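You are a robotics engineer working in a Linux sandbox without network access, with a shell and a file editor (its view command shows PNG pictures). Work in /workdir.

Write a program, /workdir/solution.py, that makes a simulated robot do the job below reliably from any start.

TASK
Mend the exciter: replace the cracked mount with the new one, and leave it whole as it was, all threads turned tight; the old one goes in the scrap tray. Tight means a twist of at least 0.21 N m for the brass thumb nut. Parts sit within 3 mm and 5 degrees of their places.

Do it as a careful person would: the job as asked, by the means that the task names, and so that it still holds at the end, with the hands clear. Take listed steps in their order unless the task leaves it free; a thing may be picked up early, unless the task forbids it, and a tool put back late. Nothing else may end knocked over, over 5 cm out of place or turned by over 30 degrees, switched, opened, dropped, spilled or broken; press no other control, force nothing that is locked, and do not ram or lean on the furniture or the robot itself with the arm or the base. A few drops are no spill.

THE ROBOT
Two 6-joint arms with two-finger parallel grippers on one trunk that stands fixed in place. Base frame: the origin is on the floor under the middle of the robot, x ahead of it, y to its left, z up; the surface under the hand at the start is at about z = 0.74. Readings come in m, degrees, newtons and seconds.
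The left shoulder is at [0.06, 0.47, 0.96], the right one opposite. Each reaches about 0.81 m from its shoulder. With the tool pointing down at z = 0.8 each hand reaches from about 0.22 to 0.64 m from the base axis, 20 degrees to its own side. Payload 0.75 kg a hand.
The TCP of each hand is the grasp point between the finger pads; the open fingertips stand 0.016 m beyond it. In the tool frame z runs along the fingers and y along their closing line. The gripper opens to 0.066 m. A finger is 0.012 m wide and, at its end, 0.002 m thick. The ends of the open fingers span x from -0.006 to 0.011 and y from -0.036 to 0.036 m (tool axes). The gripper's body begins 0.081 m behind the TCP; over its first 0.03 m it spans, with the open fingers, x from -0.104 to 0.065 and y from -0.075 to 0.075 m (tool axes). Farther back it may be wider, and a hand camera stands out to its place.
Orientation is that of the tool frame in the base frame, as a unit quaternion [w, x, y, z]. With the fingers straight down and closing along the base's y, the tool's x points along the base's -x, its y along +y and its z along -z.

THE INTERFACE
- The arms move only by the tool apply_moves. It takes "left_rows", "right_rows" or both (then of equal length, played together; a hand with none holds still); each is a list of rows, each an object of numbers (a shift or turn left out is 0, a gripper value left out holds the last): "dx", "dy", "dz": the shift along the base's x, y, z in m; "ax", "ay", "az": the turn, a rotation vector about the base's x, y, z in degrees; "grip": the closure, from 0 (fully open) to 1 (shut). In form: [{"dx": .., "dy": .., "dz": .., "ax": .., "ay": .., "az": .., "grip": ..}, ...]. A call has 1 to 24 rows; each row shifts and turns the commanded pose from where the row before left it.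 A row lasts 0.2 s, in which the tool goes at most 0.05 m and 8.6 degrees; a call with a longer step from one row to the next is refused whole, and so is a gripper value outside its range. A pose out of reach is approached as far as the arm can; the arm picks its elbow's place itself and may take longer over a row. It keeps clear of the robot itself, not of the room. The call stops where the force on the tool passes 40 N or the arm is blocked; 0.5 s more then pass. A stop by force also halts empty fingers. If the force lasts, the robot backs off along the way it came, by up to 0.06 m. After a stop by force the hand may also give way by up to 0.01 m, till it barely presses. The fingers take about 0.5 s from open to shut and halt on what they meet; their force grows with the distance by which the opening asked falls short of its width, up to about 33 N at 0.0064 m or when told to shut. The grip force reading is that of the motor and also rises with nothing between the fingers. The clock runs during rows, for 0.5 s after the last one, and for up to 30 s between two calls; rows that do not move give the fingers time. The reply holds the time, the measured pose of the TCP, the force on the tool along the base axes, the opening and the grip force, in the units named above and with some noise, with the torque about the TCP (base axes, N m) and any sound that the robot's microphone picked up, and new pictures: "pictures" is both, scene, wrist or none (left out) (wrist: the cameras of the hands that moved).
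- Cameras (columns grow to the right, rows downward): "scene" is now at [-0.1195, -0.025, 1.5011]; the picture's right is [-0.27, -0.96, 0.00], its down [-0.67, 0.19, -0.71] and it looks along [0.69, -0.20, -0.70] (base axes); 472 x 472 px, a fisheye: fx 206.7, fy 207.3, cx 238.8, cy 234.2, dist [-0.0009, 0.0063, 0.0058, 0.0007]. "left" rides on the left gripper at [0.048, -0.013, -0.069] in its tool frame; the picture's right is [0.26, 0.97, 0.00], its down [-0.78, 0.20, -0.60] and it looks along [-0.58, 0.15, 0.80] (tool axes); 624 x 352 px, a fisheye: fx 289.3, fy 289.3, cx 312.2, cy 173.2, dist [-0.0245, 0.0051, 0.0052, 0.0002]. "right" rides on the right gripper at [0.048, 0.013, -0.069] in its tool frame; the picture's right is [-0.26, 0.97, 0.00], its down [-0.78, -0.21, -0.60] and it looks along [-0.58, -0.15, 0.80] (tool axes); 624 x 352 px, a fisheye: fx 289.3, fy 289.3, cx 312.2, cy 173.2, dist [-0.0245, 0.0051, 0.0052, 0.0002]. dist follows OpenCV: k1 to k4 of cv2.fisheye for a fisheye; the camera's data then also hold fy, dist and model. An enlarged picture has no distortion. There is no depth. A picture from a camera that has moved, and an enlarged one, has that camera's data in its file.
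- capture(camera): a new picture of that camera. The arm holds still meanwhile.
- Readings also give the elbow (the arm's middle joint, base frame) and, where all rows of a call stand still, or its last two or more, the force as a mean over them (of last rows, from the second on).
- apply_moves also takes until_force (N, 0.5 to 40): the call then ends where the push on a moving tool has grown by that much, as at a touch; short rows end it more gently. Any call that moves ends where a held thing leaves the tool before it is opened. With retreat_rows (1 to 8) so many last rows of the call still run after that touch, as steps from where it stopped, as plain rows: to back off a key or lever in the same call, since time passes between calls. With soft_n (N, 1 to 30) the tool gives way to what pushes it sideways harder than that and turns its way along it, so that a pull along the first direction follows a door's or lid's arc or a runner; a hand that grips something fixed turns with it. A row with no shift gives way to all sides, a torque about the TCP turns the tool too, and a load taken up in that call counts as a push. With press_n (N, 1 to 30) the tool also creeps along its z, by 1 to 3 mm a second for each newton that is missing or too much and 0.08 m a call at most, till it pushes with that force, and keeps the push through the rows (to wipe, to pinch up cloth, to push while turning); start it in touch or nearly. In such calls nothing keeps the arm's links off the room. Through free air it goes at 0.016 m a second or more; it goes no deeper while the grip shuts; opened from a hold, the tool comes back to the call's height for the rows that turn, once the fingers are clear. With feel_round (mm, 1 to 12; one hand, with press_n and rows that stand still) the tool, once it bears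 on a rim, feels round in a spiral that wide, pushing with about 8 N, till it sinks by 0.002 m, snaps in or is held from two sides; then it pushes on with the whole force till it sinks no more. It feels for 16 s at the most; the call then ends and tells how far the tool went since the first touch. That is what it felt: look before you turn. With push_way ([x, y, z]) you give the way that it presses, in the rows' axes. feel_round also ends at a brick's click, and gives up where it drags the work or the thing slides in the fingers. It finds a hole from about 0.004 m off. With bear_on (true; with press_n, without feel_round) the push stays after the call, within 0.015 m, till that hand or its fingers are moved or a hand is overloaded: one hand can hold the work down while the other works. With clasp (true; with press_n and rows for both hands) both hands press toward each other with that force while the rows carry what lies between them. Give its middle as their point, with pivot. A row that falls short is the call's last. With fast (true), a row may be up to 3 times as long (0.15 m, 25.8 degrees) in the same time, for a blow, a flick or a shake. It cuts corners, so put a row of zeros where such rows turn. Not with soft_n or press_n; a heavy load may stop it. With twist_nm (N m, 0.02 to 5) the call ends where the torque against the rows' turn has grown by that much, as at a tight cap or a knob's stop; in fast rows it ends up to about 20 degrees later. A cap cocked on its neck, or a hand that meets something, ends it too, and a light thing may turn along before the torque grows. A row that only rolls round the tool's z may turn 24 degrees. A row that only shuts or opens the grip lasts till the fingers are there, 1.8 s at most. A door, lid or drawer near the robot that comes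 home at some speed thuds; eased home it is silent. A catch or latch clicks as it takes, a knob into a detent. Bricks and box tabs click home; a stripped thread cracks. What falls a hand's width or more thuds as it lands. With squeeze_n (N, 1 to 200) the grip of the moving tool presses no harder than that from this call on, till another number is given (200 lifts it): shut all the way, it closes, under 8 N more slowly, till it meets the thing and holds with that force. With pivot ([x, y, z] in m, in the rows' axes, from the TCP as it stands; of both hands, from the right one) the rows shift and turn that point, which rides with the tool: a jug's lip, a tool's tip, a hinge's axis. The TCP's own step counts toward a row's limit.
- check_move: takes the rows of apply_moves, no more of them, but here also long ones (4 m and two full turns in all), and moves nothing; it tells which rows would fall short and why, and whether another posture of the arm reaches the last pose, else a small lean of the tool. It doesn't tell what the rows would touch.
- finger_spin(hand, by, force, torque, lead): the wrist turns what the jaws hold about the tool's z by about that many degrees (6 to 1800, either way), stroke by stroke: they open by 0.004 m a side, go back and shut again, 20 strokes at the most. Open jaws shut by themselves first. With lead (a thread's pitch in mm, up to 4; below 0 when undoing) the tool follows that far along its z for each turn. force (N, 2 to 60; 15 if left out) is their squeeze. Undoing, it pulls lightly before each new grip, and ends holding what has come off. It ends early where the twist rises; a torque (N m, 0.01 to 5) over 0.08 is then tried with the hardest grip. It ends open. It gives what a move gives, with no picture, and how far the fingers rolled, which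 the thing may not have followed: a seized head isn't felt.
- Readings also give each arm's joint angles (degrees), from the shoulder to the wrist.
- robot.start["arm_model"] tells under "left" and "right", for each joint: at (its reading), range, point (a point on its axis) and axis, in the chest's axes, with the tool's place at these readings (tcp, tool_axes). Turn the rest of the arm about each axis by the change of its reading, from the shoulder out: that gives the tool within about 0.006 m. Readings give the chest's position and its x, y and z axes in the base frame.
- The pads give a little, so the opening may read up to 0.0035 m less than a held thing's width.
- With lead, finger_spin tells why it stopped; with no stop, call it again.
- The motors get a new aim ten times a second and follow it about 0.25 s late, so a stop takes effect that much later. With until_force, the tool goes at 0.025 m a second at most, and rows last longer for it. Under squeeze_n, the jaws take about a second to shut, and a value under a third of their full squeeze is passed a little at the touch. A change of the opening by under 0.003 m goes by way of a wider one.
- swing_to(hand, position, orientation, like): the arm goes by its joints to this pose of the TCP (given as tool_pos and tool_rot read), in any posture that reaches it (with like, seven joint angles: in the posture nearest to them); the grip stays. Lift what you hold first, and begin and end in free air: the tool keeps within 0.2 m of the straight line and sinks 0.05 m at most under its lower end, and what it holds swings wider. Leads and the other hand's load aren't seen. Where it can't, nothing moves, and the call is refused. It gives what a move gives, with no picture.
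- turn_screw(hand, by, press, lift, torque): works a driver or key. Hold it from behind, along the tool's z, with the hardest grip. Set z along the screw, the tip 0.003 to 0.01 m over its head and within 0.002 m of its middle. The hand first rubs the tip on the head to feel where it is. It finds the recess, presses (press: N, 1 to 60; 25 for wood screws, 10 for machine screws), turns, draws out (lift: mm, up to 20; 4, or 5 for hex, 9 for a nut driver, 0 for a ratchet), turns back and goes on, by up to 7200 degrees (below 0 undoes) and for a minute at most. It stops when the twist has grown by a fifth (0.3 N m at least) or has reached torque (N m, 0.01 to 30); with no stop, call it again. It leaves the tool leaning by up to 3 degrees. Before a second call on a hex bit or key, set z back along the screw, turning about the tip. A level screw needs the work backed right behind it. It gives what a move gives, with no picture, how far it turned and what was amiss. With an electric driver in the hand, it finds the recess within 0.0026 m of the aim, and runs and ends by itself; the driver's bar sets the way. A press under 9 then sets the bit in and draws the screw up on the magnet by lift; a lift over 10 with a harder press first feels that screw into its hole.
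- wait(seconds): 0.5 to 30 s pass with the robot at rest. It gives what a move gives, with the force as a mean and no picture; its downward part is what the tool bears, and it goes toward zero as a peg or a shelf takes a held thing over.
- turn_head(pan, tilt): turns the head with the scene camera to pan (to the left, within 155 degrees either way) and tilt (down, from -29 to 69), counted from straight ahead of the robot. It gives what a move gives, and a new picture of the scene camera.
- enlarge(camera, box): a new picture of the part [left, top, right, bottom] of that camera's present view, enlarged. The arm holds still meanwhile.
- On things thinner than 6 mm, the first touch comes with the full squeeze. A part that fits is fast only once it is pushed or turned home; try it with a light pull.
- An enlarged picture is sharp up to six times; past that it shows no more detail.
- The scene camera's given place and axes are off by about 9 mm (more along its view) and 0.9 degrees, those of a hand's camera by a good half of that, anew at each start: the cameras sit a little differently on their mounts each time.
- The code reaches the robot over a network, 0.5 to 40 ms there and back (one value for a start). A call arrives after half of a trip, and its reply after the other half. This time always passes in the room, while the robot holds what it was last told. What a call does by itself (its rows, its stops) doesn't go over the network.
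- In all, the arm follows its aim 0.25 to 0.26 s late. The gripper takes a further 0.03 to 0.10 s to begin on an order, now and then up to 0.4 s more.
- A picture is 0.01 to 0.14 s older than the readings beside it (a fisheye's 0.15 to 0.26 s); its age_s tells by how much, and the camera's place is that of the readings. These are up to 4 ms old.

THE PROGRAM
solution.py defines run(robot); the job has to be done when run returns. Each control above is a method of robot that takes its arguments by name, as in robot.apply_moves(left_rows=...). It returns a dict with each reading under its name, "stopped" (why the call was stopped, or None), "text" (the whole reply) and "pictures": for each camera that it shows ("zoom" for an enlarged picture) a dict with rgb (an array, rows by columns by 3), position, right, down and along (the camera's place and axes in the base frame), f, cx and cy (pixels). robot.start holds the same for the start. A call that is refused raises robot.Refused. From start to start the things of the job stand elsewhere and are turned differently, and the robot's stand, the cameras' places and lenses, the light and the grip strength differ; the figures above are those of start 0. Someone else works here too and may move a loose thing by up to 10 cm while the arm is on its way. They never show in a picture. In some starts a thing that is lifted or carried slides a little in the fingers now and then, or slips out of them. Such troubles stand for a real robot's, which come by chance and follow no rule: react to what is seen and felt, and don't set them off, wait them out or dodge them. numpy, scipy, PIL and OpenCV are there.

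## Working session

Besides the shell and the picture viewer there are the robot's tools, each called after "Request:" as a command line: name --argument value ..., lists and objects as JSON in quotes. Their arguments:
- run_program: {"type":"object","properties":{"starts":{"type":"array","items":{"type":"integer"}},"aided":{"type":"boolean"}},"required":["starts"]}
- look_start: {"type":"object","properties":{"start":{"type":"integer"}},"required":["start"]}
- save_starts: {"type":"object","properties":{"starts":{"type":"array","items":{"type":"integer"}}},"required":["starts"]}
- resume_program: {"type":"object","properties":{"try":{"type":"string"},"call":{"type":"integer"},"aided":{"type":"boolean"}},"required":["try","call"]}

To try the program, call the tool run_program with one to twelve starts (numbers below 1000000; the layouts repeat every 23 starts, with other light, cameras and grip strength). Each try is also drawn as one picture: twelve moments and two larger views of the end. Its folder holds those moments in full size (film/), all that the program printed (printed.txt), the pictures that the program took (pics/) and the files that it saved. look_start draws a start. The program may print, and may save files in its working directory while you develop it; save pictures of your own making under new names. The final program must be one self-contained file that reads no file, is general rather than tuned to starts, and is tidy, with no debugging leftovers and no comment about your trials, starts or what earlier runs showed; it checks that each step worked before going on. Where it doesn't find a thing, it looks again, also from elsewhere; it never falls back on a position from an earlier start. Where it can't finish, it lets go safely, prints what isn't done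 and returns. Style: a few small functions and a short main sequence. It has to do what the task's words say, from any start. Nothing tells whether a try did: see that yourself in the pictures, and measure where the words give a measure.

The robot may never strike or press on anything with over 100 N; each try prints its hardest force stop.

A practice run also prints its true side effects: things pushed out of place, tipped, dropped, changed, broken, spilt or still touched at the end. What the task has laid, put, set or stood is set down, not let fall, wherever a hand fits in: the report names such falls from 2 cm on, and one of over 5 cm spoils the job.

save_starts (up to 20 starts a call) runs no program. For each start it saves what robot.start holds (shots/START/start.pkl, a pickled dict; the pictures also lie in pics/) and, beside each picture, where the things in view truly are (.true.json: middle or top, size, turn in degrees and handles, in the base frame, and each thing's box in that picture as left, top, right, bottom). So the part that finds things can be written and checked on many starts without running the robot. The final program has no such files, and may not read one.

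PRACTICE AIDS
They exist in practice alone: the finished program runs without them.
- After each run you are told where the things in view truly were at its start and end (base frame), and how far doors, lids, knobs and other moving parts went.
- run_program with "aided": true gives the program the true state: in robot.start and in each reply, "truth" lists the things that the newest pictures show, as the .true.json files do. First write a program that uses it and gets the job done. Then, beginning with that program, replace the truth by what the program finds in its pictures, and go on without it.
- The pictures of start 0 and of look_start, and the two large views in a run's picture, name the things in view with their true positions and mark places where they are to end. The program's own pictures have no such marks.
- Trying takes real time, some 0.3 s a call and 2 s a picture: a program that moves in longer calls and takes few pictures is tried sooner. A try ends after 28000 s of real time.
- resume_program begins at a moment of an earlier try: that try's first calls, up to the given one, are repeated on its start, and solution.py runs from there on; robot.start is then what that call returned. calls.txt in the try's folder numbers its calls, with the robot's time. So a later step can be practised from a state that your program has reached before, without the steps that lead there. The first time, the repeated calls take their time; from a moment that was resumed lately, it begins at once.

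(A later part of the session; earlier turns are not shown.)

Request:
run_program --starts '[122,127,180,174,207,208,209,216,217,222,223,224]' --aided true

```text
start 122: the program ran to its end; ended at 2249 s after 1134 calls; force stops 0; side effects: none; picture: runs/042_start122/film.png
truly, at the start (base frame, m): exciter bed middle [0.493, -0.077, 0.791], turned -90.0 degrees; motor platform middle [0.493, -0.077, 0.817], turned -90.0 degrees; mount middle [0.461, 0.203, 0.764], turned 117.0 degrees; top bush middle [0.494, 0.001, 0.805], turned -90.0 degrees; mount middle [0.493, -0.155, 0.778], turned -90.0 degrees; top bush middle [0.493, -0.155, 0.805], turned -90.0 degrees; brass thumb nut middle [0.494, 0.001, 0.82], turned -90.0 degrees; brass thumb nut middle [0.493, -0.155, 0.82], turned -90.0 degrees; cracked mount middle [0.494, 0.001, 0.778], turned -90.0 degrees; scrap tray top [0.466, -0.321, 0.756], turned -90.0 degrees; scrap tray middle [0.466, -0.321, 0.767], turned -90.0 degrees; exciter repair board middle [0.528, -0.077, 0.746], turned -90.0 degrees
truly, at the end (base frame, m): exciter bed middle [0.492, -0.078, 0.791], turned -92.0 degrees; motor platform middle [0.493, -0.077, 0.817], turned -92.0 degrees; mount middle [0.495, 0.0, 0.778], turned 131.0 degrees; top bush middle [0.496, 0.0, 0.805], turned -71.0 degrees; mount middle [0.489, -0.155, 0.778], turned -92.0 degrees; top bush middle [0.49, -0.155, 0.805], turned -104.0 degrees; brass thumb nut middle [0.495, 0.0, 0.82], turned 13.0 degrees; brass thumb nut middle [0.489, -0.155, 0.82], turned -99.0 degrees; cracked mount middle [0.463, -0.319, 0.768], turned -151.0 degrees; scrap tray top [0.462, -0.321, 0.756], turned -94.0 degrees; scrap tray middle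 [0.462, -0.321, 0.767], turned -94.0 degrees
FAULT bed12
Could not put on the platform: a pose is out of the right arm's reach.
Could not put on the platform: a pose is out of the right arm's reach.
The left nut is tight: 0.43 N m.
Could not put on the right bush: the right bush is not where it was.
Could not put on the right bush: the right bush is not where it was.
Could not screw on the right nut: the right nut is not where it was.
The right nut is tight: 0.37 N m.
all done

start 127: the program ran to its end; ended at 879 s after 425 calls; force stops 0; side effects: ex mount is still touched; picture: runs/042_start127/film.png
truly, at the start (base frame, m): exciter bed middle [0.553, 0.139, 0.791], turned -91.0 degrees; motor platform middle [0.553, 0.139, 0.817], turned -91.0 degrees; mount middle [0.48, 0.4, 0.764], turned 108.0 degrees; top bush middle [0.554, 0.217, 0.805], turned -91.0 degrees; mount middle [0.552, 0.061, 0.778], turned -91.0 degrees; top bush middle [0.552, 0.061, 0.805], turned -91.0 degrees; brass thumb nut middle [0.554, 0.217, 0.82], turned -91.0 degrees; brass thumb nut middle [0.552, 0.061, 0.82], turned -91.0 degrees; cracked mount middle [0.554, 0.217, 0.778], turned -91.0 degrees; scrap tray top [0.523, -0.106, 0.756], turned -91.0 degrees; scrap tray middle [0.523, -0.106, 0.767], turned -91.0 degrees; exciter repair board middle [0.588, 0.138, 0.746], turned -91.0 degrees
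truly, at the end (base frame, m): exciter bed middle [0.554, 0.138, 0.791], turned -91.0 degrees; motor platform middle [0.61, 0.325, 0.779], turned -31.0 degrees; mount middle [0.48, 0.4, 0.764], turned 108.0 degrees; top bush middle [0.668, 0.436, 0.759], turned -53.0 degrees; mount middle [0.564, -0.147, 0.891], turned -173.0 degrees; top bush middle [0.579, 0.437, 0.759], turned -10.0 degrees; brass thumb nut middle [0.526, 0.288, 0.759], turned -147.0 degrees; cracked mount middle [0.555, 0.216, 0.778], turned -91.0 degrees; scrap tray top [0.524, -0.106, 0.756], turned -91.0 degrees; scrap tray middle [0.524, -0.106, 0.767], turned -91.0 degrees; exciter repair board middle [0.588, 0.138, 0.746], turned -91.0 degrees; folded blue t-shirt middle [0.792, -0.349, 0.779], turned 91.0 degrees; green t-shirt middle [0.81, -0.349, 0.801]; folded blue t-shirt middle [0.799, -0.354, 0.758], turned 89.0 degrees; shirt board middle [0.795, -0.35, 0.744], turned -90.0 degrees; exciter leaflet middle [0.845, 0.115, 0.873], turned -90.0 degrees
FAULT right
FAULT tray
Could not put the cracked mount in the tray: the tray is not where it was.
Could not put the cracked mount in the tray: there is no place within reach for the right mount.
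Could not put the cracked mount in the tray: there is no place within reach for the right mount.
Could not put the cracked mount in the tray: there is no place within reach for the right mount.
Could not put the cracked mount in the tray: there is no place within reach for the right mount.
Could not put the cracked mount in the tray: there is no place within reach for the right mount.
Could not put the cracked mount in the tray: there is no place within reach for the right mount.
Could not put the cracked mount in the tray: there is no place within reach for the right mount.
Could not put the cracked mount in the tray: there is no place within reach for the right mount.
Could not put the cracked mount in the tray: there is no place within reach for the right mount.
FAILED put the cracked mount in the tray 
                            ~~~~~~~^^^^^^^^^^^^^^^^^^^^^
  File "solution.py", line 1416, in attempt
    raise Trouble(f"trying to {words} fails again and again")
<run_path>.Trouble: trying to put the cracked mount in the tray fails again and again

start 180: the program ran to its end; ended at 1675 s after 818 calls; force stops 0; side effects: none; picture: runs/042_start180/film.png
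truly, at the start (base frame, m): exciter bed middle [0.495, 0.015, 0.791], turned -90.0 degrees; motor platform middle [0.495, 0.015, 0.817], turned -90.0 degrees; mount middle [0.384, 0.275, 0.76], turned 60.0 degrees; top bush middle [0.495, 0.093, 0.805], turned -90.0 degrees; mount middle [0.495, -0.063, 0.778], turned -90.0 degrees; top bush middle [0.495, -0.063, 0.805], turned -90.0 degrees; brass thumb nut middle [0.495, 0.093, 0.82], turned -90.0 degrees; brass thumb nut middle [0.495, -0.063, 0.82], turned -90.0 degrees; cracked mount middle [0.495, 0.093, 0.778], turned -90.0 degrees; scrap tray top [0.47, -0.23, 0.756], turned -90.0 degrees; scrap tray middle [0.47, -0.23, 0.767], turned -90.0 degrees; exciter repair board middle [0.53, 0.015, 0.746], turned -90.0 degrees
truly, at the end (base frame, m): exciter bed middle [0.502, 0.016, 0.791], turned -90.0 degrees; motor platform middle [0.503, 0.015, 0.817], turned -90.0 degrees; top bush middle [0.502, 0.093, 0.805], turned -106.0 degrees; mount middle [0.502, -0.063, 0.778], turned -90.0 degrees; brass thumb nut middle [0.502, 0.094, 0.82], turned 141.0 degrees; cracked mount middle [0.475, -0.227, 0.768], turned -132.0 degrees; scrap tray top [0.474, -0.228, 0.756], turned -90.0 degrees; scrap tray middle [0.474, -0.228, 0.767], turned -90.0 degrees
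Could not take off the left nut: the left hand was stopped in row 9 (left hand): the held thing left the tool; the commanded pose is now the measured one.
The left nut is tight: 0.37 N m.
The right nut is tight: 0.38 N m.
all done

start 174: the program ran to its end; ended at 551 s after 198 calls; force stops 0; side effects: none; picture: runs/042_start174/film.png
truly, at the start (base frame, m): exciter bed middle [0.495, 0.015, 0.791], turned -90.0 degrees; motor platform middle [0.495, 0.015, 0.817], turned -90.0 degrees; mount middle [0.379, 0.13, 0.758], turned -179.0 degrees; mount middle [0.495, -0.063, 0.778], turned -90.0 degrees; top bush middle [0.495, -0.063, 0.805], turned -90.0 degrees; brass thumb nut middle [0.495, -0.063, 0.82], turned -90.0 degrees; scrap tray top [0.47, -0.23, 0.756], turned -90.0 degrees; scrap tray middle [0.47, -0.23, 0.767], turned -90.0 degrees; exciter repair board middle [0.53, 0.015, 0.746], turned -90.0 degrees
truly, at the end (base frame, m): exciter bed middle [0.495, 0.015, 0.791], turned -90.0 degrees; motor platform middle [0.495, 0.015, 0.817], turned -90.0 degrees; mount middle [0.378, 0.13, 0.758], turned -179.0 degrees; top bush middle [0.495, 0.093, 0.805], turned -90.0 degrees; mount middle [0.496, -0.063, 0.778], turned -90.0 degrees; top bush middle [0.496, -0.063, 0.805], turned -90.0 degrees; brass thumb nut middle [0.495, 0.093, 0.82], turned -90.0 degrees; brass thumb nut middle [0.624, -0.289, 0.766], turned -41.0 degrees; cracked mount middle [0.495, 0.093, 0.778], turned -90.0 degrees; scrap tray top [0.47, -0.23, 0.756], turned -90.0 degrees; scrap tray middle [0.47, -0.23, 0.767], turned -90.0 degrees
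Could not take off the right nut: the right hand was stopped in row 9 (right hand): the held thing left the tool; the commanded pose is now the measured one.
Could not take off the right nut: a pose is out of the right arm's reach.
Could not take off the right nut: a pose is out of the right arm's reach.
Could not take off the right nut: a pose is out of the right arm's reach.
Could not take off the right nut: a pose is out of the right arm's reach.
Could not take off the right nut: a pose is out of the right arm's reach.
Could not take off the right nut: a pose is out of the right arm's reach.
Could not take off the right nut: a pose is out of the right arm's reach.
Could not take off the right nut: a pose is out of the right arm's reach.
Could not take off the right nut: a pose is out of the right arm's reach.
FAILED take off the right nut e, k, None)
                            ~~~~~~~^^^^^^^^^^^^^^^^^^^^^
  File "solution.py", line 1416, in attempt
    raise Trouble(f"trying to {words} fails again and again")
<run_path>.Trouble: trying to take off the right nut fails again and again

start 207: the program ran to its end; ended at 2003 s after 1015 calls; force stops 0; side effects: none; picture: runs/042_start207/film.png
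truly, at the start (base frame, m): exciter bed middle [0.495, -0.085, 0.791], turned -90.0 degrees; motor platform middle [0.495, -0.085, 0.817], turned -90.0 degrees; mount middle [0.381, 0.117, 0.759], turned -5.0 degrees; top bush middle [0.495, -0.007, 0.805], turned -90.0 degrees; brass thumb nut middle [0.495, -0.007, 0.82], turned -90.0 degrees; cracked mount middle [0.495, -0.007, 0.778], turned -90.0 degrees; scrap tray top [0.47, -0.33, 0.756], turned -90.0 degrees; scrap tray middle [0.47, -0.33, 0.767], turned -90.0 degrees; exciter repair board middle [0.53, -0.085, 0.746], turned -90.0 degrees
truly, at the end (base frame, m): exciter bed middle [0.498, -0.084, 0.791], turned -90.0 degrees; motor platform middle [0.499, -0.084, 0.817], turned -90.0 degrees; mount middle [0.498, -0.007, 0.778], turned -77.0 degrees; top bush middle [0.498, -0.007, 0.805], turned -78.0 degrees; mount middle [0.499, -0.163, 0.778], turned -90.0 degrees; top bush middle [0.499, -0.162, 0.805], turned -87.0 degrees; brass thumb nut middle [0.498, -0.006, 0.82], turned 40.0 degrees; brass thumb nut middle [0.499, -0.162, 0.82], turned -99.0 degrees; cracked mount middle [0.473, -0.329, 0.768], turned -148.0 degrees; scrap tray top [0.472, -0.33, 0.756], turned -90.0 degrees; scrap tray middle [0.472, -0.33, 0.767], turned -90.0 degrees
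FAULT slip_on:platform
Could not put on the platform: injected.
Could not put on the left bush: the left bush is not where it was.
FAULT slide:bush
Could not put on the left bush: injected.
FAULT slip_on:nut
Could not screw on the left nut: injected.
The left nut is tight: 0.41 N m.
The right nut is tight: 0.35 N m.
all done

start 208: the program ran to its end; ended at 1925 s after 905 calls; force stops 0; side effects: none; picture: runs/042_start208/film.png
truly, at the start (base frame, m): exciter bed middle [0.494, 0.021, 0.791], turned -92.0 degrees; motor platform middle [0.494, 0.021, 0.817], turned -92.0 degrees; mount middle [0.393, 0.286, 0.761], turned -104.0 degrees; mount middle [0.492, -0.057, 0.778], turned -92.0 degrees; top bush middle [0.492, -0.057, 0.805], turned -92.0 degrees; brass thumb nut middle [0.492, -0.057, 0.82], turned -92.0 degrees; scrap tray top [0.462, -0.223, 0.756], turned -92.0 degrees; scrap tray middle [0.462, -0.223, 0.767], turned -92.0 degrees; exciter repair board middle [0.529, 0.02, 0.746], turned -92.0 degrees
truly, at the end (base frame, m): exciter bed middle [0.495, 0.022, 0.791], turned -91.0 degrees; motor platform middle [0.495, 0.022, 0.817], turned -91.0 degrees; top bush middle [0.497, 0.1, 0.805], turned -96.0 degrees; mount middle [0.493, -0.056, 0.778], turned -91.0 degrees; top bush middle [0.493, -0.056, 0.805], turned -92.0 degrees; brass thumb nut middle [0.497, 0.1, 0.82], turned -141.0 degrees; brass thumb nut middle [0.529, -0.18, 0.759], turned -22.0 degrees; cracked mount middle [0.454, -0.224, 0.768], turned -132.0 degrees; scrap tray top [0.453, -0.225, 0.756], turned -91.0 degrees; scrap tray middle [0.453, -0.225, 0.767], turned -91.0 degrees; exciter repair board middle [0.529, 0.02, 0.746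], turned -92.0 degrees; exciter leaflet middle [0.798, 0.026, 0.873], turned -88.0 degrees; folded blue t-shirt middle [0.742, -0.449, 0.779], turned 91.0 degrees; green t-shirt middle [0.76, -0.449, 0.801]; shirt board middle [0.745, -0.45, 0.744], turned -90.0 degrees; folded blue t-shirt middle [0.749, -0.454, 0.758], turned 89.0 degrees
FAULT lifted:platform
Could not take off the platform: injected.
FAULT lifted:left mount
Could not put the cracked mount in the tray: injected.
FAULT slip_on:mount
Could not put on the new mount: injected.
Could not put on the left bush: the left bush is not where it was.
Could not screw on the left nut: the left hand was stopped in row 9 (left hand): the held thing left the tool; the commanded pose is now the measured one.
The left nut is tight: 0.36 N m.
Could not screw on the right nut: the right hand was stopped in row 12 (right hand): the held thing left the tool; the commanded pose is now the measured one.
Could not screw on the right nut: the right nut is not where it was.
Could not screw on the right nut: a pose is out of the right arm's reach.
Could not screw on the right nut: the right nut is not where it was.
Could not screw on the right nut: the right nut is not where it was.
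Could not screw on the right nut: the right nut is not where it was.
Could not screw on the right nut: the right nut is not where it was.
Could not screw on the right nut: the right nut is not where it was.
Could not screw on the right nut: the right nut is not where it was.
Could not screw on the right nut: the right nut is not where it was.
FAILED screw on the right nut e, k, None)
                            ~~~~~~~^^^^^^^^^^^^^^^^^^^^^
  File "solution.py", line 1416, in attempt
    raise Trouble(f"trying to {words} fails again and again")
<run_path>.Trouble: trying to screw on the right nut fails again and again

start 209: the program ran to its end; ended at 1600 s after 778 calls; force stops 0; side effects: none; picture: runs/042_start209/film.png
truly, at the start (base frame, m): exciter bed middle [0.493, -0.011, 0.791], turned -91.0 degrees; motor platform middle [0.493, -0.011, 0.817], turned -91.0 degrees; mount middle [0.379, 0.029, 0.759], turned -176.0 degrees; top bush middle [0.494, 0.067, 0.805], turned -91.0 degrees; brass thumb nut middle [0.494, 0.067, 0.82], turned -91.0 degrees; cracked mount middle [0.494, 0.067, 0.778], turned -91.0 degrees; scrap tray top [0.465, -0.256, 0.756], turned -91.0 degrees; scrap tray middle [0.465, -0.256, 0.767], turned -91.0 degrees; exciter repair board middle [0.528, -0.012, 0.746], turned -91.0 degrees
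truly, at the end (base frame, m): exciter bed middle [0.496, -0.011, 0.791], turned -90.0 degrees; motor platform middle [0.496, -0.01, 0.817], turned -90.0 degrees; mount middle [0.497, 0.066, 0.778], turned 127.0 degrees; top bush middle [0.497, 0.066, 0.805], turned -91.0 degrees; mount middle [0.496, -0.089, 0.778], turned -90.0 degrees; top bush middle [0.496, -0.089, 0.805], turned -89.0 degrees; brass thumb nut middle [0.497, 0.067, 0.82], turned 142.0 degrees; brass thumb nut middle [0.496, -0.089, 0.82], turned 176.0 degrees; cracked mount middle [0.464, -0.255, 0.768], turned -114.0 degrees; scrap tray top [0.467, -0.256, 0.756], turned -91.0 degrees; scrap tray middle [0.467, -0.256, 0.767], turned -91.0 degrees
The left nut is tight: 0.34 N m.
The right nut is tight: 0.41 N m.
all done

start 216: the program ran to its end; ended at 1679 s after 821 calls; force stops 0; side effects: none; picture: runs/042_start216/film.png
truly, at the start (base frame, m): exciter bed middle [0.499, -0.079, 0.791], turned -92.0 degrees; motor platform middle [0.499, -0.079, 0.817], turned -92.0 degrees; mount middle [0.447, 0.178, 0.764], turned 0.0 degrees; top bush middle [0.501, -0.001, 0.805], turned -92.0 degrees; mount middle [0.497, -0.157, 0.778], turned -92.0 degrees; top bush middle [0.497, -0.157, 0.805], turned -92.0 degrees; brass thumb nut middle [0.501, -0.001, 0.82], turned -92.0 degrees; brass thumb nut middle [0.497, -0.157, 0.82], turned -92.0 degrees; cracked mount middle [0.501, -0.001, 0.778], turned -92.0 degrees; scrap tray top [0.467, -0.324, 0.756], turned -92.0 degrees; scrap tray middle [0.467, -0.324, 0.767], turned -92.0 degrees; exciter repair board middle [0.534, -0.08, 0.746], turned -92.0 degrees
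truly, at the end (base frame, m): exciter bed middle [0.5, -0.079, 0.791], turned -92.0 degrees; motor platform middle [0.5, -0.078, 0.817], turned -91.0 degrees; top bush middle [0.502, -0.001, 0.805], turned -60.0 degrees; mount middle [0.498, -0.157, 0.778], turned -92.0 degrees; top bush middle [0.498, -0.157, 0.805], turned -88.0 degrees; brass thumb nut middle [0.502, -0.001, 0.82], turned -89.0 degrees; brass thumb nut middle [0.498, -0.157, 0.82], turned -35.0 degrees; cracked mount middle [0.47, -0.323, 0.768], turned -164.0 degrees; scrap tray top [0.47, -0.323, 0.756], turned -91.0 degrees; scrap tray middle [0.47, -0.323, 0.767], turned -91.0 degrees
The left nut is tight: 0.33 N m.
The right nut is tight: 0.46 N m.
all done

start 217: the program ran to its end; ended at 1953 s after 984 calls; force stops 0; side effects: none; picture: runs/042_start217/film.png
truly, at the start (base frame, m): exciter bed middle [0.549, 0.152, 0.791], turned -89.0 degrees; motor platform middle [0.549, 0.152, 0.817], turned -89.0 degrees; mount middle [0.471, 0.412, 0.764], turned -39.0 degrees; top bush middle [0.547, 0.23, 0.805], turned -89.0 degrees; brass thumb nut middle [0.547, 0.23, 0.82], turned -89.0 degrees; cracked mount middle [0.547, 0.23, 0.778], turned -89.0 degrees; scrap tray top [0.528, -0.093, 0.756], turned -89.0 degrees; scrap tray middle [0.528, -0.093, 0.767], turned -89.0 degrees; exciter repair board middle [0.584, 0.153, 0.746], turned -89.0 degrees
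truly, at the end (base frame, m): exciter bed middle [0.552, 0.154, 0.791], turned -91.0 degrees; motor platform middle [0.553, 0.153, 0.817], turned -91.0 degrees; mount middle [0.553, 0.231, 0.778], turned -73.0 degrees; top bush middle [0.553, 0.231, 0.805], turned -94.0 degrees; mount middle [0.551, 0.076, 0.778], turned -91.0 degrees; top bush middle [0.551, 0.075, 0.805], turned -68.0 degrees; brass thumb nut middle [0.553, 0.232, 0.82], turned -173.0 degrees; brass thumb nut middle [0.551, 0.076, 0.82], turned 88.0 degrees; cracked mount middle [0.531, -0.093, 0.768], turned -179.0 degrees; scrap tray top [0.53, -0.093, 0.756], turned -89.0 degrees
Could not take off the right nut: the left hand was stopped in row 9 (left hand): the held thing left the tool; the commanded pose is now the measured one.
FAULT lifted:bush
Could not take off the right bush: injected.
FAULT slip_on:platform
Could not put on the platform: injected.
The left nut is tight: 0.34 N m.
The right nut is tight: 0.54 N m.
all done

start 222: the program ran to its end; ended at 1632 s after 802 calls; force stops 0; side effects: none; picture: runs/042_start222/film.png
truly, at the start (base frame, m): exciter bed middle [0.494, -0.011, 0.791], turned -89.0 degrees; motor platform middle [0.494, -0.011, 0.817], turned -89.0 degrees; mount middle [0.441, 0.282, 0.764], turned 23.0 degrees; top bush middle [0.492, 0.067, 0.805], turned -89.0 degrees; mount middle [0.496, -0.089, 0.778], turned -89.0 degrees; top bush middle [0.496, -0.089, 0.805], turned -89.0 degrees; brass thumb nut middle [0.492, 0.067, 0.82], turned -89.0 degrees; brass thumb nut middle [0.496, -0.089, 0.82], turned -89.0 degrees; cracked mount middle [0.492, 0.067, 0.778], turned -89.0 degrees; scrap tray top [0.474,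 -0.256, 0.756], turned -89.0 degrees; scrap tray middle [0.474, -0.256, 0.767], turned -89.0 degrees; exciter repair board middle [0.529, -0.01, 0.746], turned -89.0 degrees
truly, at the end (base frame, m): exciter bed middle [0.502, -0.01, 0.791], turned -89.0 degrees; motor platform middle [0.503, -0.009, 0.817], turned -89.0 degrees; top bush middle [0.5, 0.068, 0.805], turned -88.0 degrees; mount middle [0.504, -0.088, 0.778], turned -89.0 degrees; top bush middle [0.504, -0.088, 0.805], turned -73.0 degrees; brass thumb nut middle [0.5, 0.068, 0.82], turned 141.0 degrees; brass thumb nut middle [0.504, -0.088, 0.82], turned 176.0 degrees; cracked mount middle [0.478, -0.254, 0.768], turned -162.0 degrees; scrap tray top [0.475, -0.256, 0.756], turned -89.0 degrees; scrap tray middle [0.475, -0.256, 0.767], turned -89.0 degrees
FAULT believe:platform
Could not put on the platform: the platform is not where it was.
The left nut is tight: 0.33 N m.
The right nut is tight: 0.37 N m.
all done

start 223: the program ran to its end; ended at 1614 s after 795 calls; force stops 0; side effects: none; picture: runs/042_start223/film.png
truly, at the start (base frame, m): exciter bed middle [0.491, 0.032, 0.791], turned -92.0 degrees; motor platform middle [0.491, 0.032, 0.817], turned -92.0 degrees; mount middle [0.38, 0.297, 0.758], turned 54.0 degrees; mount middle [0.488, -0.046, 0.778], turned -92.0 degrees; top bush middle [0.488, -0.046, 0.805], turned -92.0 degrees; brass thumb nut middle [0.488, -0.046, 0.82], turned -92.0 degrees; cracked mount middle [0.493, 0.11, 0.778], turned -92.0 degrees; scrap tray top [0.456, -0.212, 0.756], turned -92.0 degrees; scrap tray middle [0.456, -0.212, 0.767], turned -92.0 degrees; exciter repair board middle [0.526, 0.031,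 0.746], turned -92.0 degrees
truly, at the end (base frame, m): exciter bed middle [0.494, 0.03, 0.791], turned -94.0 degrees; motor platform middle [0.494, 0.03, 0.817], turned -93.0 degrees; top bush middle [0.499, 0.108, 0.805], turned -93.0 degrees; mount middle [0.488, -0.048, 0.778], turned -94.0 degrees; brass thumb nut middle [0.499, 0.108, 0.82], turned -124.0 degrees; cracked mount middle [0.461, -0.21, 0.768], turned 176.0 degrees; scrap tray top [0.458, -0.212, 0.756], turned -92.0 degrees; scrap tray middle [0.458, -0.212, 0.767], turned -92.0 degrees
The left nut is tight: 0.38 N m.
The right nut is tight: 0.43 N m.
all done

start 224: the program ran to its end; ended at 1800 s after 882 calls; force stops 0; side effects: none; picture: runs/042_start224/film.png
truly, at the start (base frame, m): exciter bed middle [0.495, 0.023, 0.791], turned -89.0 degrees; motor platform middle [0.495, 0.023, 0.817], turned -89.0 degrees; mount middle [0.448, 0.288, 0.764], turned 84.0 degrees; top bush middle [0.493, 0.101, 0.805], turned -89.0 degrees; mount middle [0.497, -0.055, 0.778], turned -89.0 degrees; top bush middle [0.497, -0.055, 0.805], turned -89.0 degrees; brass thumb nut middle [0.493, 0.101, 0.82], turned -89.0 degrees; brass thumb nut middle [0.497, -0.055, 0.82], turned -89.0 degrees; cracked mount middle [0.493, 0.101, 0.778], turned -89.0 degrees; scrap tray top [0.476, -0.223, 0.756], turned -89.0 degrees; exciter repair board middle [0.53, 0.024, 0.746], turned -89.0 degrees; scrap tray middle [0.476, -0.223, 0.767], turned -89.0 degrees
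truly, at the end (base frame, m): exciter bed middle [0.508, 0.022, 0.791], turned -86.0 degrees; motor platform middle [0.509, 0.022, 0.817], turned -86.0 degrees; mount middle [0.503, 0.1, 0.778], turned 73.0 degrees; top bush middle [0.503, 0.1, 0.805], turned -88.0 degrees; mount middle [0.513, -0.055, 0.778], turned -86.0 degrees; brass thumb nut middle [0.503, 0.1, 0.82], turned 145.0 degrees; brass thumb nut middle [0.513, -0.055, 0.82], turned 137.0 degrees; cracked mount middle [0.476, -0.222, 0.768], turned -145.0 degrees; scrap tray top [0.48, -0.221, 0.756], turned -89.0 degrees; scrap tray middle [0.48, -0.221, 0.767], turned -89.0 degrees
FAULT yaw
Could not put on the platform: a pose is out of the left arm's reach.
Could not put on the platform: the platform is not where it was.
The left nut is tight: 0.36 N m.
The right nut is tight: 0.38 N m.
all done
```

```bash
cd /workdir/runs; m=$(grep -n "TROUBLE" 042_start174/notes.txt | head -1 | cut -d: -f1); sed -n "$((m-3)),+62p" 042_start174/notes.txt | sed 's/sag.*miss/miss/' | cut -c1-150
```

```text
at r tip [0.0 -76.6 72.7] z [11.8 11.5] F [0.0 0.2 -0.7] Tz 0.00 gap 44.10 0.00 q6 5.5 t 264.9 
shut r tip [1.6 -75.9 72.7] z [12.1 12.0] F [6.8 7.7 0.3] Tz 0.02 gap 27.60 9.00 q6 5.2 t 267.2 
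STOPPED stopped in row 9 (right hand): the held thing left the tool; the commanded pose is now the measured one
TROUBLE take_off the right hand was stopped in row 9 (right hand): the held thing left the tool; the commanded pose is now the measured one
   mv r - short [-0.0 0.3 -0.4 -0.1 0.1 -0.0] ways [-1.0 -1.0] dq [-1.8 -2.6] q3 60 miss [1.0 0.4 -1.0 -0.1 -0.0 0.0] 
   mv r S short [-0.0 0.2 -0.5 -0.1 0.3 0.0] ways [0.0 -1.0] dq [-0.2 -5.5] q3 55 miss [0.8 0.1 0.6 0.7 -0.8 -0.0] 
   mv r - short [0.1 -0.3 0.1 0.0 -0.1 0.5] ways [-1.0 1.0] dq [-57.7 65.3] q3 121 miss [-0.3 0.2 0.7 0.1 -0.3 -0.4] 
  seek right nut 0.44 0.53 [-164.1 -39.1 1.4] 89.13
  seek right nut 0.45 0.48 [-174.3 -43.7 -10.6] 25.04
  seek right nut 0.54 0.71 [-174.2 -39.2 -12.0] 0.00
  seek right nut 0.57 0.63 [-166.7 -39.5 -8.1] 27.01
  seek right nut 0.57 0.84 [-171.6 -39.4 3.0] 180.00
  shot 14
SPOT platform 16.60 [80.0 180.0] 60.00
SPOT right nut 36.80 [130.0 -300.0] 0.00
PLAN right nut [130.0 -300.0 0.0] 27.64 right -31.17 120.06 48.27
   mv r - short [-0.1 0.6 -1.2 -0.1 1.0 -0.4] ways [1.0 -1.0] dq [80.8 -92.0] q3 28 miss [0.7 -0.8 0.8 -0.4 0.1 -0.1] 
   mv r - short [-0.0 0.6 -1.3 -0.2 1.1 -0.2] ways [1.0 1.0] dq [2.9 6.6] q3 34 miss [0.4 -0.2 1.4 -0.4 -0.0 -0.3] 
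look right [1.3 1.3 1.5 0.2 0.3 -0.0] 0.71
  locate right nut [1.1 -0.4 -4.0 -2.4 -2.2 0.1] -> [-170.5 -39.9 -1.1] 0.79
  shot 15
   mv r S short [-0.3 -0.2 0.5 0.0 -0.2 0.0] ways [0.0 1.0] dq [0.2 5.8] q3 42 miss [1.8 -2.1 -0.2 1.0 -0.1 -0.2] 
look right [0.1 0.3 0.7 0.1 0.3 -0.0] 0.76
  locate right nut [-0.3 0.3 1.2 -1.5 -0.4 0.1] -> [-170.8 -39.5 0.1] 0.74
  shot 16
   settle 1 [0.7 0.3 -31.5 1.5 -0.8 -0.3]
   mv r - short [-0.1 0.2 0.0 0.2 -0.8 -0.2] ways [1.0 1.0] dq [1.8 2.0] q3 43 miss [0.6 1.8 -2.6 0.6 0.2 0.4] 
   settle 5 [-0.7 -2.5 -3.2 -1.9 0.5 -0.4]
at r tip [-169.6 -37.3 -9.0] z [15.5 -23.9] F [6.3 16.7 7.0] Tz -0.09 gap 43.90 0.30 q6 -39.8 t 319.0 
shut r tip [-171.4 -37.5 -9.2] z [15.1 -24.1] F [-0.9 -1.4 4.9] Tz 0.04 gap 27.20 33.10 q6 -39.8 t 320.4 
   mv r - short [-0.1 -0.3 0.1 -0.4 0.1 0.3] ways [-1.0 -1.0] dq [-9.1 -2.9] q3 43 miss [2.2 -0.9 3.3 0.1 -0.6 -0.3] 
lifted r tip [-173.6 -36.5 97.7] z [14.7 -24.1] F [1.6 3.7 -5.8] Tz 0.09 gap 27.00 33.10 q6 -45.1 t 324.5 
look right [0.0 0.1 0.2 -0.1 0.1 -0.2] 0.81
  locate right nut [0.7 0.3 0.1 1.2 -0.8 -0.0] -> [-172.3 -38.2 107.7] 0.63
  shot 17
   mv r - short [-0.2 -0.4 0.6 0.6 -0.5 0.0] ways [1.0 -1.0] dq [-20.9 45.2] q3 89 miss [-0.3 -2.2 1.2 0.3 -0.0 -0.8] 
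   mv r - short [-0.0 -0.3 -0.0 -0.5 0.3 0.7] ways [1.0 0.0] dq [7.1 1.4] q3 90 miss [-0.2 0.3 2.6 0.2 0.2 0.0] 
look right [-0.1 -1.6 -1.6 -0.5 -0.3 -0.2] 0.64
  locate right nut [-0.2 -0.4 -0.3 1.9 -1.1 0.1] -> [125.2 -307.6 34.7] 0.57
  shot 18
   mv r - short [0.0 0.1 0.3 0.1 0.2 0.1] ways [1.0 -1.0] dq [2.6 -0.9] q3 89 miss [-2.7 0.6 -3.0 0.2 0.6 0.0] 
down r tip [134.4 -298.2 17.4] z [26.7 29.7] F [-8.3 -3.1 7.2] Tz 0.19 gap 27.00 33.40 q6 -93.0 t 338.0 
  part [-1.9 -6.0 17.7] 107.85
   mv r - short [-0.0 0.3 0.1 0.7 -0.2 -0.5] ways [-1.0 0.0] dq [-4.7 0.2] q3 89 miss [0.2 -0.4 -2.7 0.1 0.1 -0.3] 
look right [-0.1 0.1 -0.7 0.1 -0.1 0.1] 0.74
  shot 19
  seek right nut 0.22 0.36 [122.8 -309.5 14.6] 87.22
  seek right nut 0.22 0.36 [141.8 -296.0 13.8] 93.34
  seek right nut 0.23 0.61 [131.3 -305.1 1.0] 9.39
  seek right nut 0.25 0.56 [135.4 -294.9 14.8] 88.19
  seek right nut 0.28 0.59 [124.4 -311.1 15.2] 91.24
  shot 20
   mv r - short [-0.0 0.2 0.4 0.2 -0.4 -0.3] ways [-1.0 -1.0] dq [-8.7 -3.0] q3 86 miss [-0.9 -0.9 -4.0 -0.2 0.2 -0.1] 
   mv r - short [-0.0 -0.2 0.1 0.0 0.1 -0.1] ways [-1.0 1.0] dq [-49.3 33.6] q3 120 miss [-0.7 -0.3 0.4 0.0 -0.0 0.1] 
  seek right nut 0.33 0.39 [123.1 -359.7 -8.8] 25.14
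  seek right nut 0.34 0.36 [299.1 -156.2 -5.8] 23.46
  seek right nut 0.35 0.32 [296.4 -201.8 3.0] 89.16
  seek right nut 0.36 0.32 [298.2 -203.0 3.9] 91.10
  seek right nut 0.37 0.28 [298.2 -200.1 3.8] 89.41
  shot 21
  seek right nut 0.12 0.23 [163.2 90.1 18.3] 90.83
  seek right nut 0.14 0.16 [169.7 289.6 21.6] 86.15
  seek right nut 0.14 0.30 [161.2 96.3 16.2] 91.07
```

```bash
cd /workdir/runs; m=$(grep -n "STEP 16" 042_start208/notes.txt | head -1 | cut -d: -f1); sed -n "$m,\$p" 042_start208/notes.txt | grep -v "  mv\|^look\|settle" | awk '/seek/{s=$0;n++;next} {if(n){print s; n=0}; print}' | cut -c1-150 | head -130
```

```text
STEP 16 screw on the right nut
PLAN right nut [2.3 -77.4 79.6] 5.22 right 15 30.87 44.97
  locate right nut [1.0 -0.8 -0.0 -0.0 0.0 -0.0] -> [81.5 -200.4 -0.1] 0.88
  shot 125
  locate right nut [0.5 -0.2 -0.1 -0.0 0.0 0.0] -> [82.0 -200.5 -0.2] 0.84
  shot 126
at r tip [81.7 -200.6 4.0] z [12.7 7.5] F [-11.4 -7.1 3.7] Tz -0.05 gap 44.40 0.10 q6 3.1 t 1513.0 
shut r tip [82.0 -200.5 4.0] z [12.7 7.5] F [-11.0 -5.8 2.6] Tz -0.04 gap 26.70 33.10 q6 3.1 t 1514.3 
STOPPED stopped in row 12 (right hand): the held thing left the tool; the commanded pose is now the measured one
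TROUBLE screw_on the right hand was stopped in row 12 (right hand): the held thing left the tool; the commanded pose is now the measured one
  seek right nut 0.29 0.47 [-81.4 -232.1 4.1] 27.34
  shot 127
SPOT right nut 76.17 [-60.0 -150.0] 0.00
PLAN right nut [-60.0 -150.0 0.0] 43.22 right 23.50 -0.86 -15.87
  locate right nut [0.1 -1.2 -0.2 0.5 1.8 0.4] -> [40.7 -199.4 16.2] 0.47
  locate right nut [4.9 -3.5 -0.7 1.1 -7.7 -4.4] -> [45.5 -201.7 15.8] 0.53
  shot 128
TROUBLE screw_on the right nut is not where it was
  seek bed 0.49 0.84 [1.8 0.7 0.0] 0.01
check_bed 0.84 [-0.1 0.3 -0.4 0.1 -0.1 -0.0]
  seek right nut 0.23 0.49 [36.7 -199.7 5.2] 24.51
  shot 129
  seek right nut 0.28 0.30 [-15.9 -200.0 18.8] 87.61
  shot 130
  seek right nut 0.22 0.35 [160.7 191.7 4.0] 27.61
  shot 131
  seek right nut 0.29 0.27 [122.4 -366.9 -9.7] 23.70
  shot 132
  seek right nut 0.21 0.40 [164.0 81.5 4.6] 26.63
  shot 133
  seek right nut 0.33 0.34 [-0.2 -297.9 20.7] 90.74
  shot 134
  seek right nut 0.24 0.33 [35.9 -286.9 14.2] 89.84
  shot 135
  seek right nut 0.22 0.59 [36.8 -203.9 3.1] 25.75
  shot 136
  seek right nut 0.33 0.56 [40.5 -207.0 3.7] 27.93
  shot 137
SPOT right nut 89.50 [-60.0 -150.0] 0.00
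PLAN right nut [-60.0 -150.0 0.0] 56.72 right 37.17 2.75 -15.87
  locate right nut [-0.6 0.4 -0.8 0.0 1.5 0.0] -> [41.7 -201.1 14.2] 0.54
  shot 138
  locate right nut [1.1 -0.6 1.9 -1.5 -4.5 -0.1] -> [42.8 -201.7 16.1] 0.58
  shot 139
TROUBLE screw_on a pose is out of the right arm's reach
  seek bed 0.49 0.85 [1.8 0.9 0.0] 0.01
check_bed 0.85 [0.0 0.2 -0.0 -0.0 -0.0 -0.0]
SPOT right nut 86.86 [-60.0 -150.0] 0.00
PLAN right nut [-60.0 -150.0 0.0] 54.20 right 37.17 2.65 -15.87
  locate right nut [-1.1 0.7 -0.8 1.6 1.6 -0.0] -> [41.7 -201.0 15.3] 0.69
  shot 140
  locate right nut [0.0 0.0 0.0 0.0 0.0 0.0] -> [41.7 -201.0 15.3] 0.00
  locate right nut [0.0 0.0 0.0 0.0 0.0 0.0] -> [41.7 -201.0 15.3] 0.00
  shot 141
TROUBLE screw_on the right nut is not where it was
  seek bed 0.51 0.84 [1.8 0.9 0.0] 0.01
check_bed 0.84 [-0.0 -0.0 -0.0 0.0 0.0 0.0]
  seek right nut 0.19 0.35 [17.6 -205.5 9.3] 35.43
  shot 142
  seek right nut 0.31 0.33 [-88.3 -202.1 4.4] 23.18
  shot 143
  seek right nut 0.24 0.37 [160.8 191.6 4.1] 27.08
  shot 144
  seek right nut 0.33 0.42 [-90.3 -201.7 2.7] 24.61
  shot 145
SPOT right nut 90.40 [-60.0 -150.0] 0.00
PLAN right nut [-60.0 -150.0 0.0] 57.74 right 37.17 2.86 -15.87
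  locate right nut [-4.2 2.9 -4.4 -1.1 1.7 0.0] -> [37.3 -197.7 10.6] 0.34
  locate right nut [0.0 0.0 0.0 0.0 0.0 0.0] -> [41.6 -200.7 15.0] 0.00
  shot 146
TROUBLE screw_on the right nut is not where it was
  seek bed 0.46 0.84 [1.8 0.9 0.0] 0.01
check_bed 0.68 [0.0 0.0 -0.0 -0.0 -0.0 -0.0]
  seek right nut 0.22 0.26 [20.1 -205.1 4.0] 0.00
  shot 147
  seek right nut 0.31 0.37 [-88.7 -202.0 4.2] 21.57
  shot 148
  seek right nut 0.23 0.35 [165.9 270.4 3.4] 25.59
  shot 149
  seek right nut 0.33 0.38 [-89.8 -201.8 3.1] 23.33
  shot 150
SPOT right nut 90.35 [-60.0 -150.0] 0.00
PLAN right nut [-60.0 -150.0 0.0] 57.72 right 37.17 2.86 -15.87
  locate right nut [-0.2 0.3 -0.2 -0.3 0.0 -0.0] -> [41.4 -200.4 14.8] 0.17
  locate right nut [0.0 0.0 0.0 0.0 0.0 0.0] -> [41.6 -200.7 15.0] 0.00
  shot 151
TROUBLE screw_on the right nut is not where it was
  seek bed 0.46 0.84 [1.8 0.9 0.0] 0.01
check_bed 0.84 [-0.0 0.0 0.0 0.0 0.0 0.0]
  seek right nut 0.19 0.20 [12.8 -213.6 5.4] 22.10
  shot 152
  seek right nut 0.31 0.37 [-88.8 -202.0 4.1] 22.64
  shot 153
  seek right nut 0.23 0.33 [165.9 270.6 3.5] 25.27
  shot 154
  seek right nut 0.33 0.42 [-90.1 -201.7 2.9] 23.80
  shot 155
SPOT right nut 90.34 [-60.0 -150.0] 0.00
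PLAN right nut [-60.0 -150.0 0.0] 57.71 right 37.17 2.86 -15.87
  locate right nut [0.0 0.0 0.0 0.0 0.0 0.0] -> [41.6 -200.7 15.0] 0.00
  locate right nut [0.0 0.0 0.0 0.0 0.0 0.0] -> [41.6 -200.7 15.0] 0.00
  shot 156
TROUBLE screw_on the right nut is not where it was
  seek bed 0.46 0.84 [1.8 0.9 0.0] 0.01
check_bed 0.68 [0.0 -0.0 -0.0 -0.0 -0.0 -0.0]
  seek right nut 0.20 0.38 [14.8 -205.4 10.8] 37.97
  shot 157
  seek right nut 0.31 0.32 [-88.8 -201.8 4.1] 23.39
  shot 158
  seek right nut 0.23 0.45 [165.9 270.5 3.5] 24.47
  shot 159
  seek right nut 0.33 0.31 [-94.8 -200.5 -0.7] 20.58
  shot 160
SPOT right nut 90.38 [-60.0 -150.0] 0.00
PLAN right nut [-60.0 -150.0 0.0] 57.76 right 37.17 2.87 -15.87
  locate right nut [0.0 0.0 0.0 0.0 0.0 0.0] -> [41.5 -200.7 15.0] 0.00
  locate right nut [0.0 0.0 0.0 0.0 0.0 0.0] -> [41.5 -200.7 15.0] 0.00
  shot 161
TROUBLE screw_on the right nut is not where it was
  seek bed 0.46 0.84 [1.8 0.9 0.0] 0.01
check_bed 0.84 [-0.0 0.0 0.0 0.0 0.0 0.0]
  seek right nut 0.20 0.39 [14.7 -205.2 10.9] 38.05
  shot 162
  seek right nut 0.31 0.33 [-89.1 -201.8 4.0] 23.04
  shot 163
  seek right nut 0.23 0.34 [166.0 270.3 3.5] 24.98
  shot 164
  seek right nut 0.33 0.31 [-94.9 -201.0 -0.7] 21.81
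  shot 165
SPOT right nut 90.37 [-60.0 -150.0] 0.00
```

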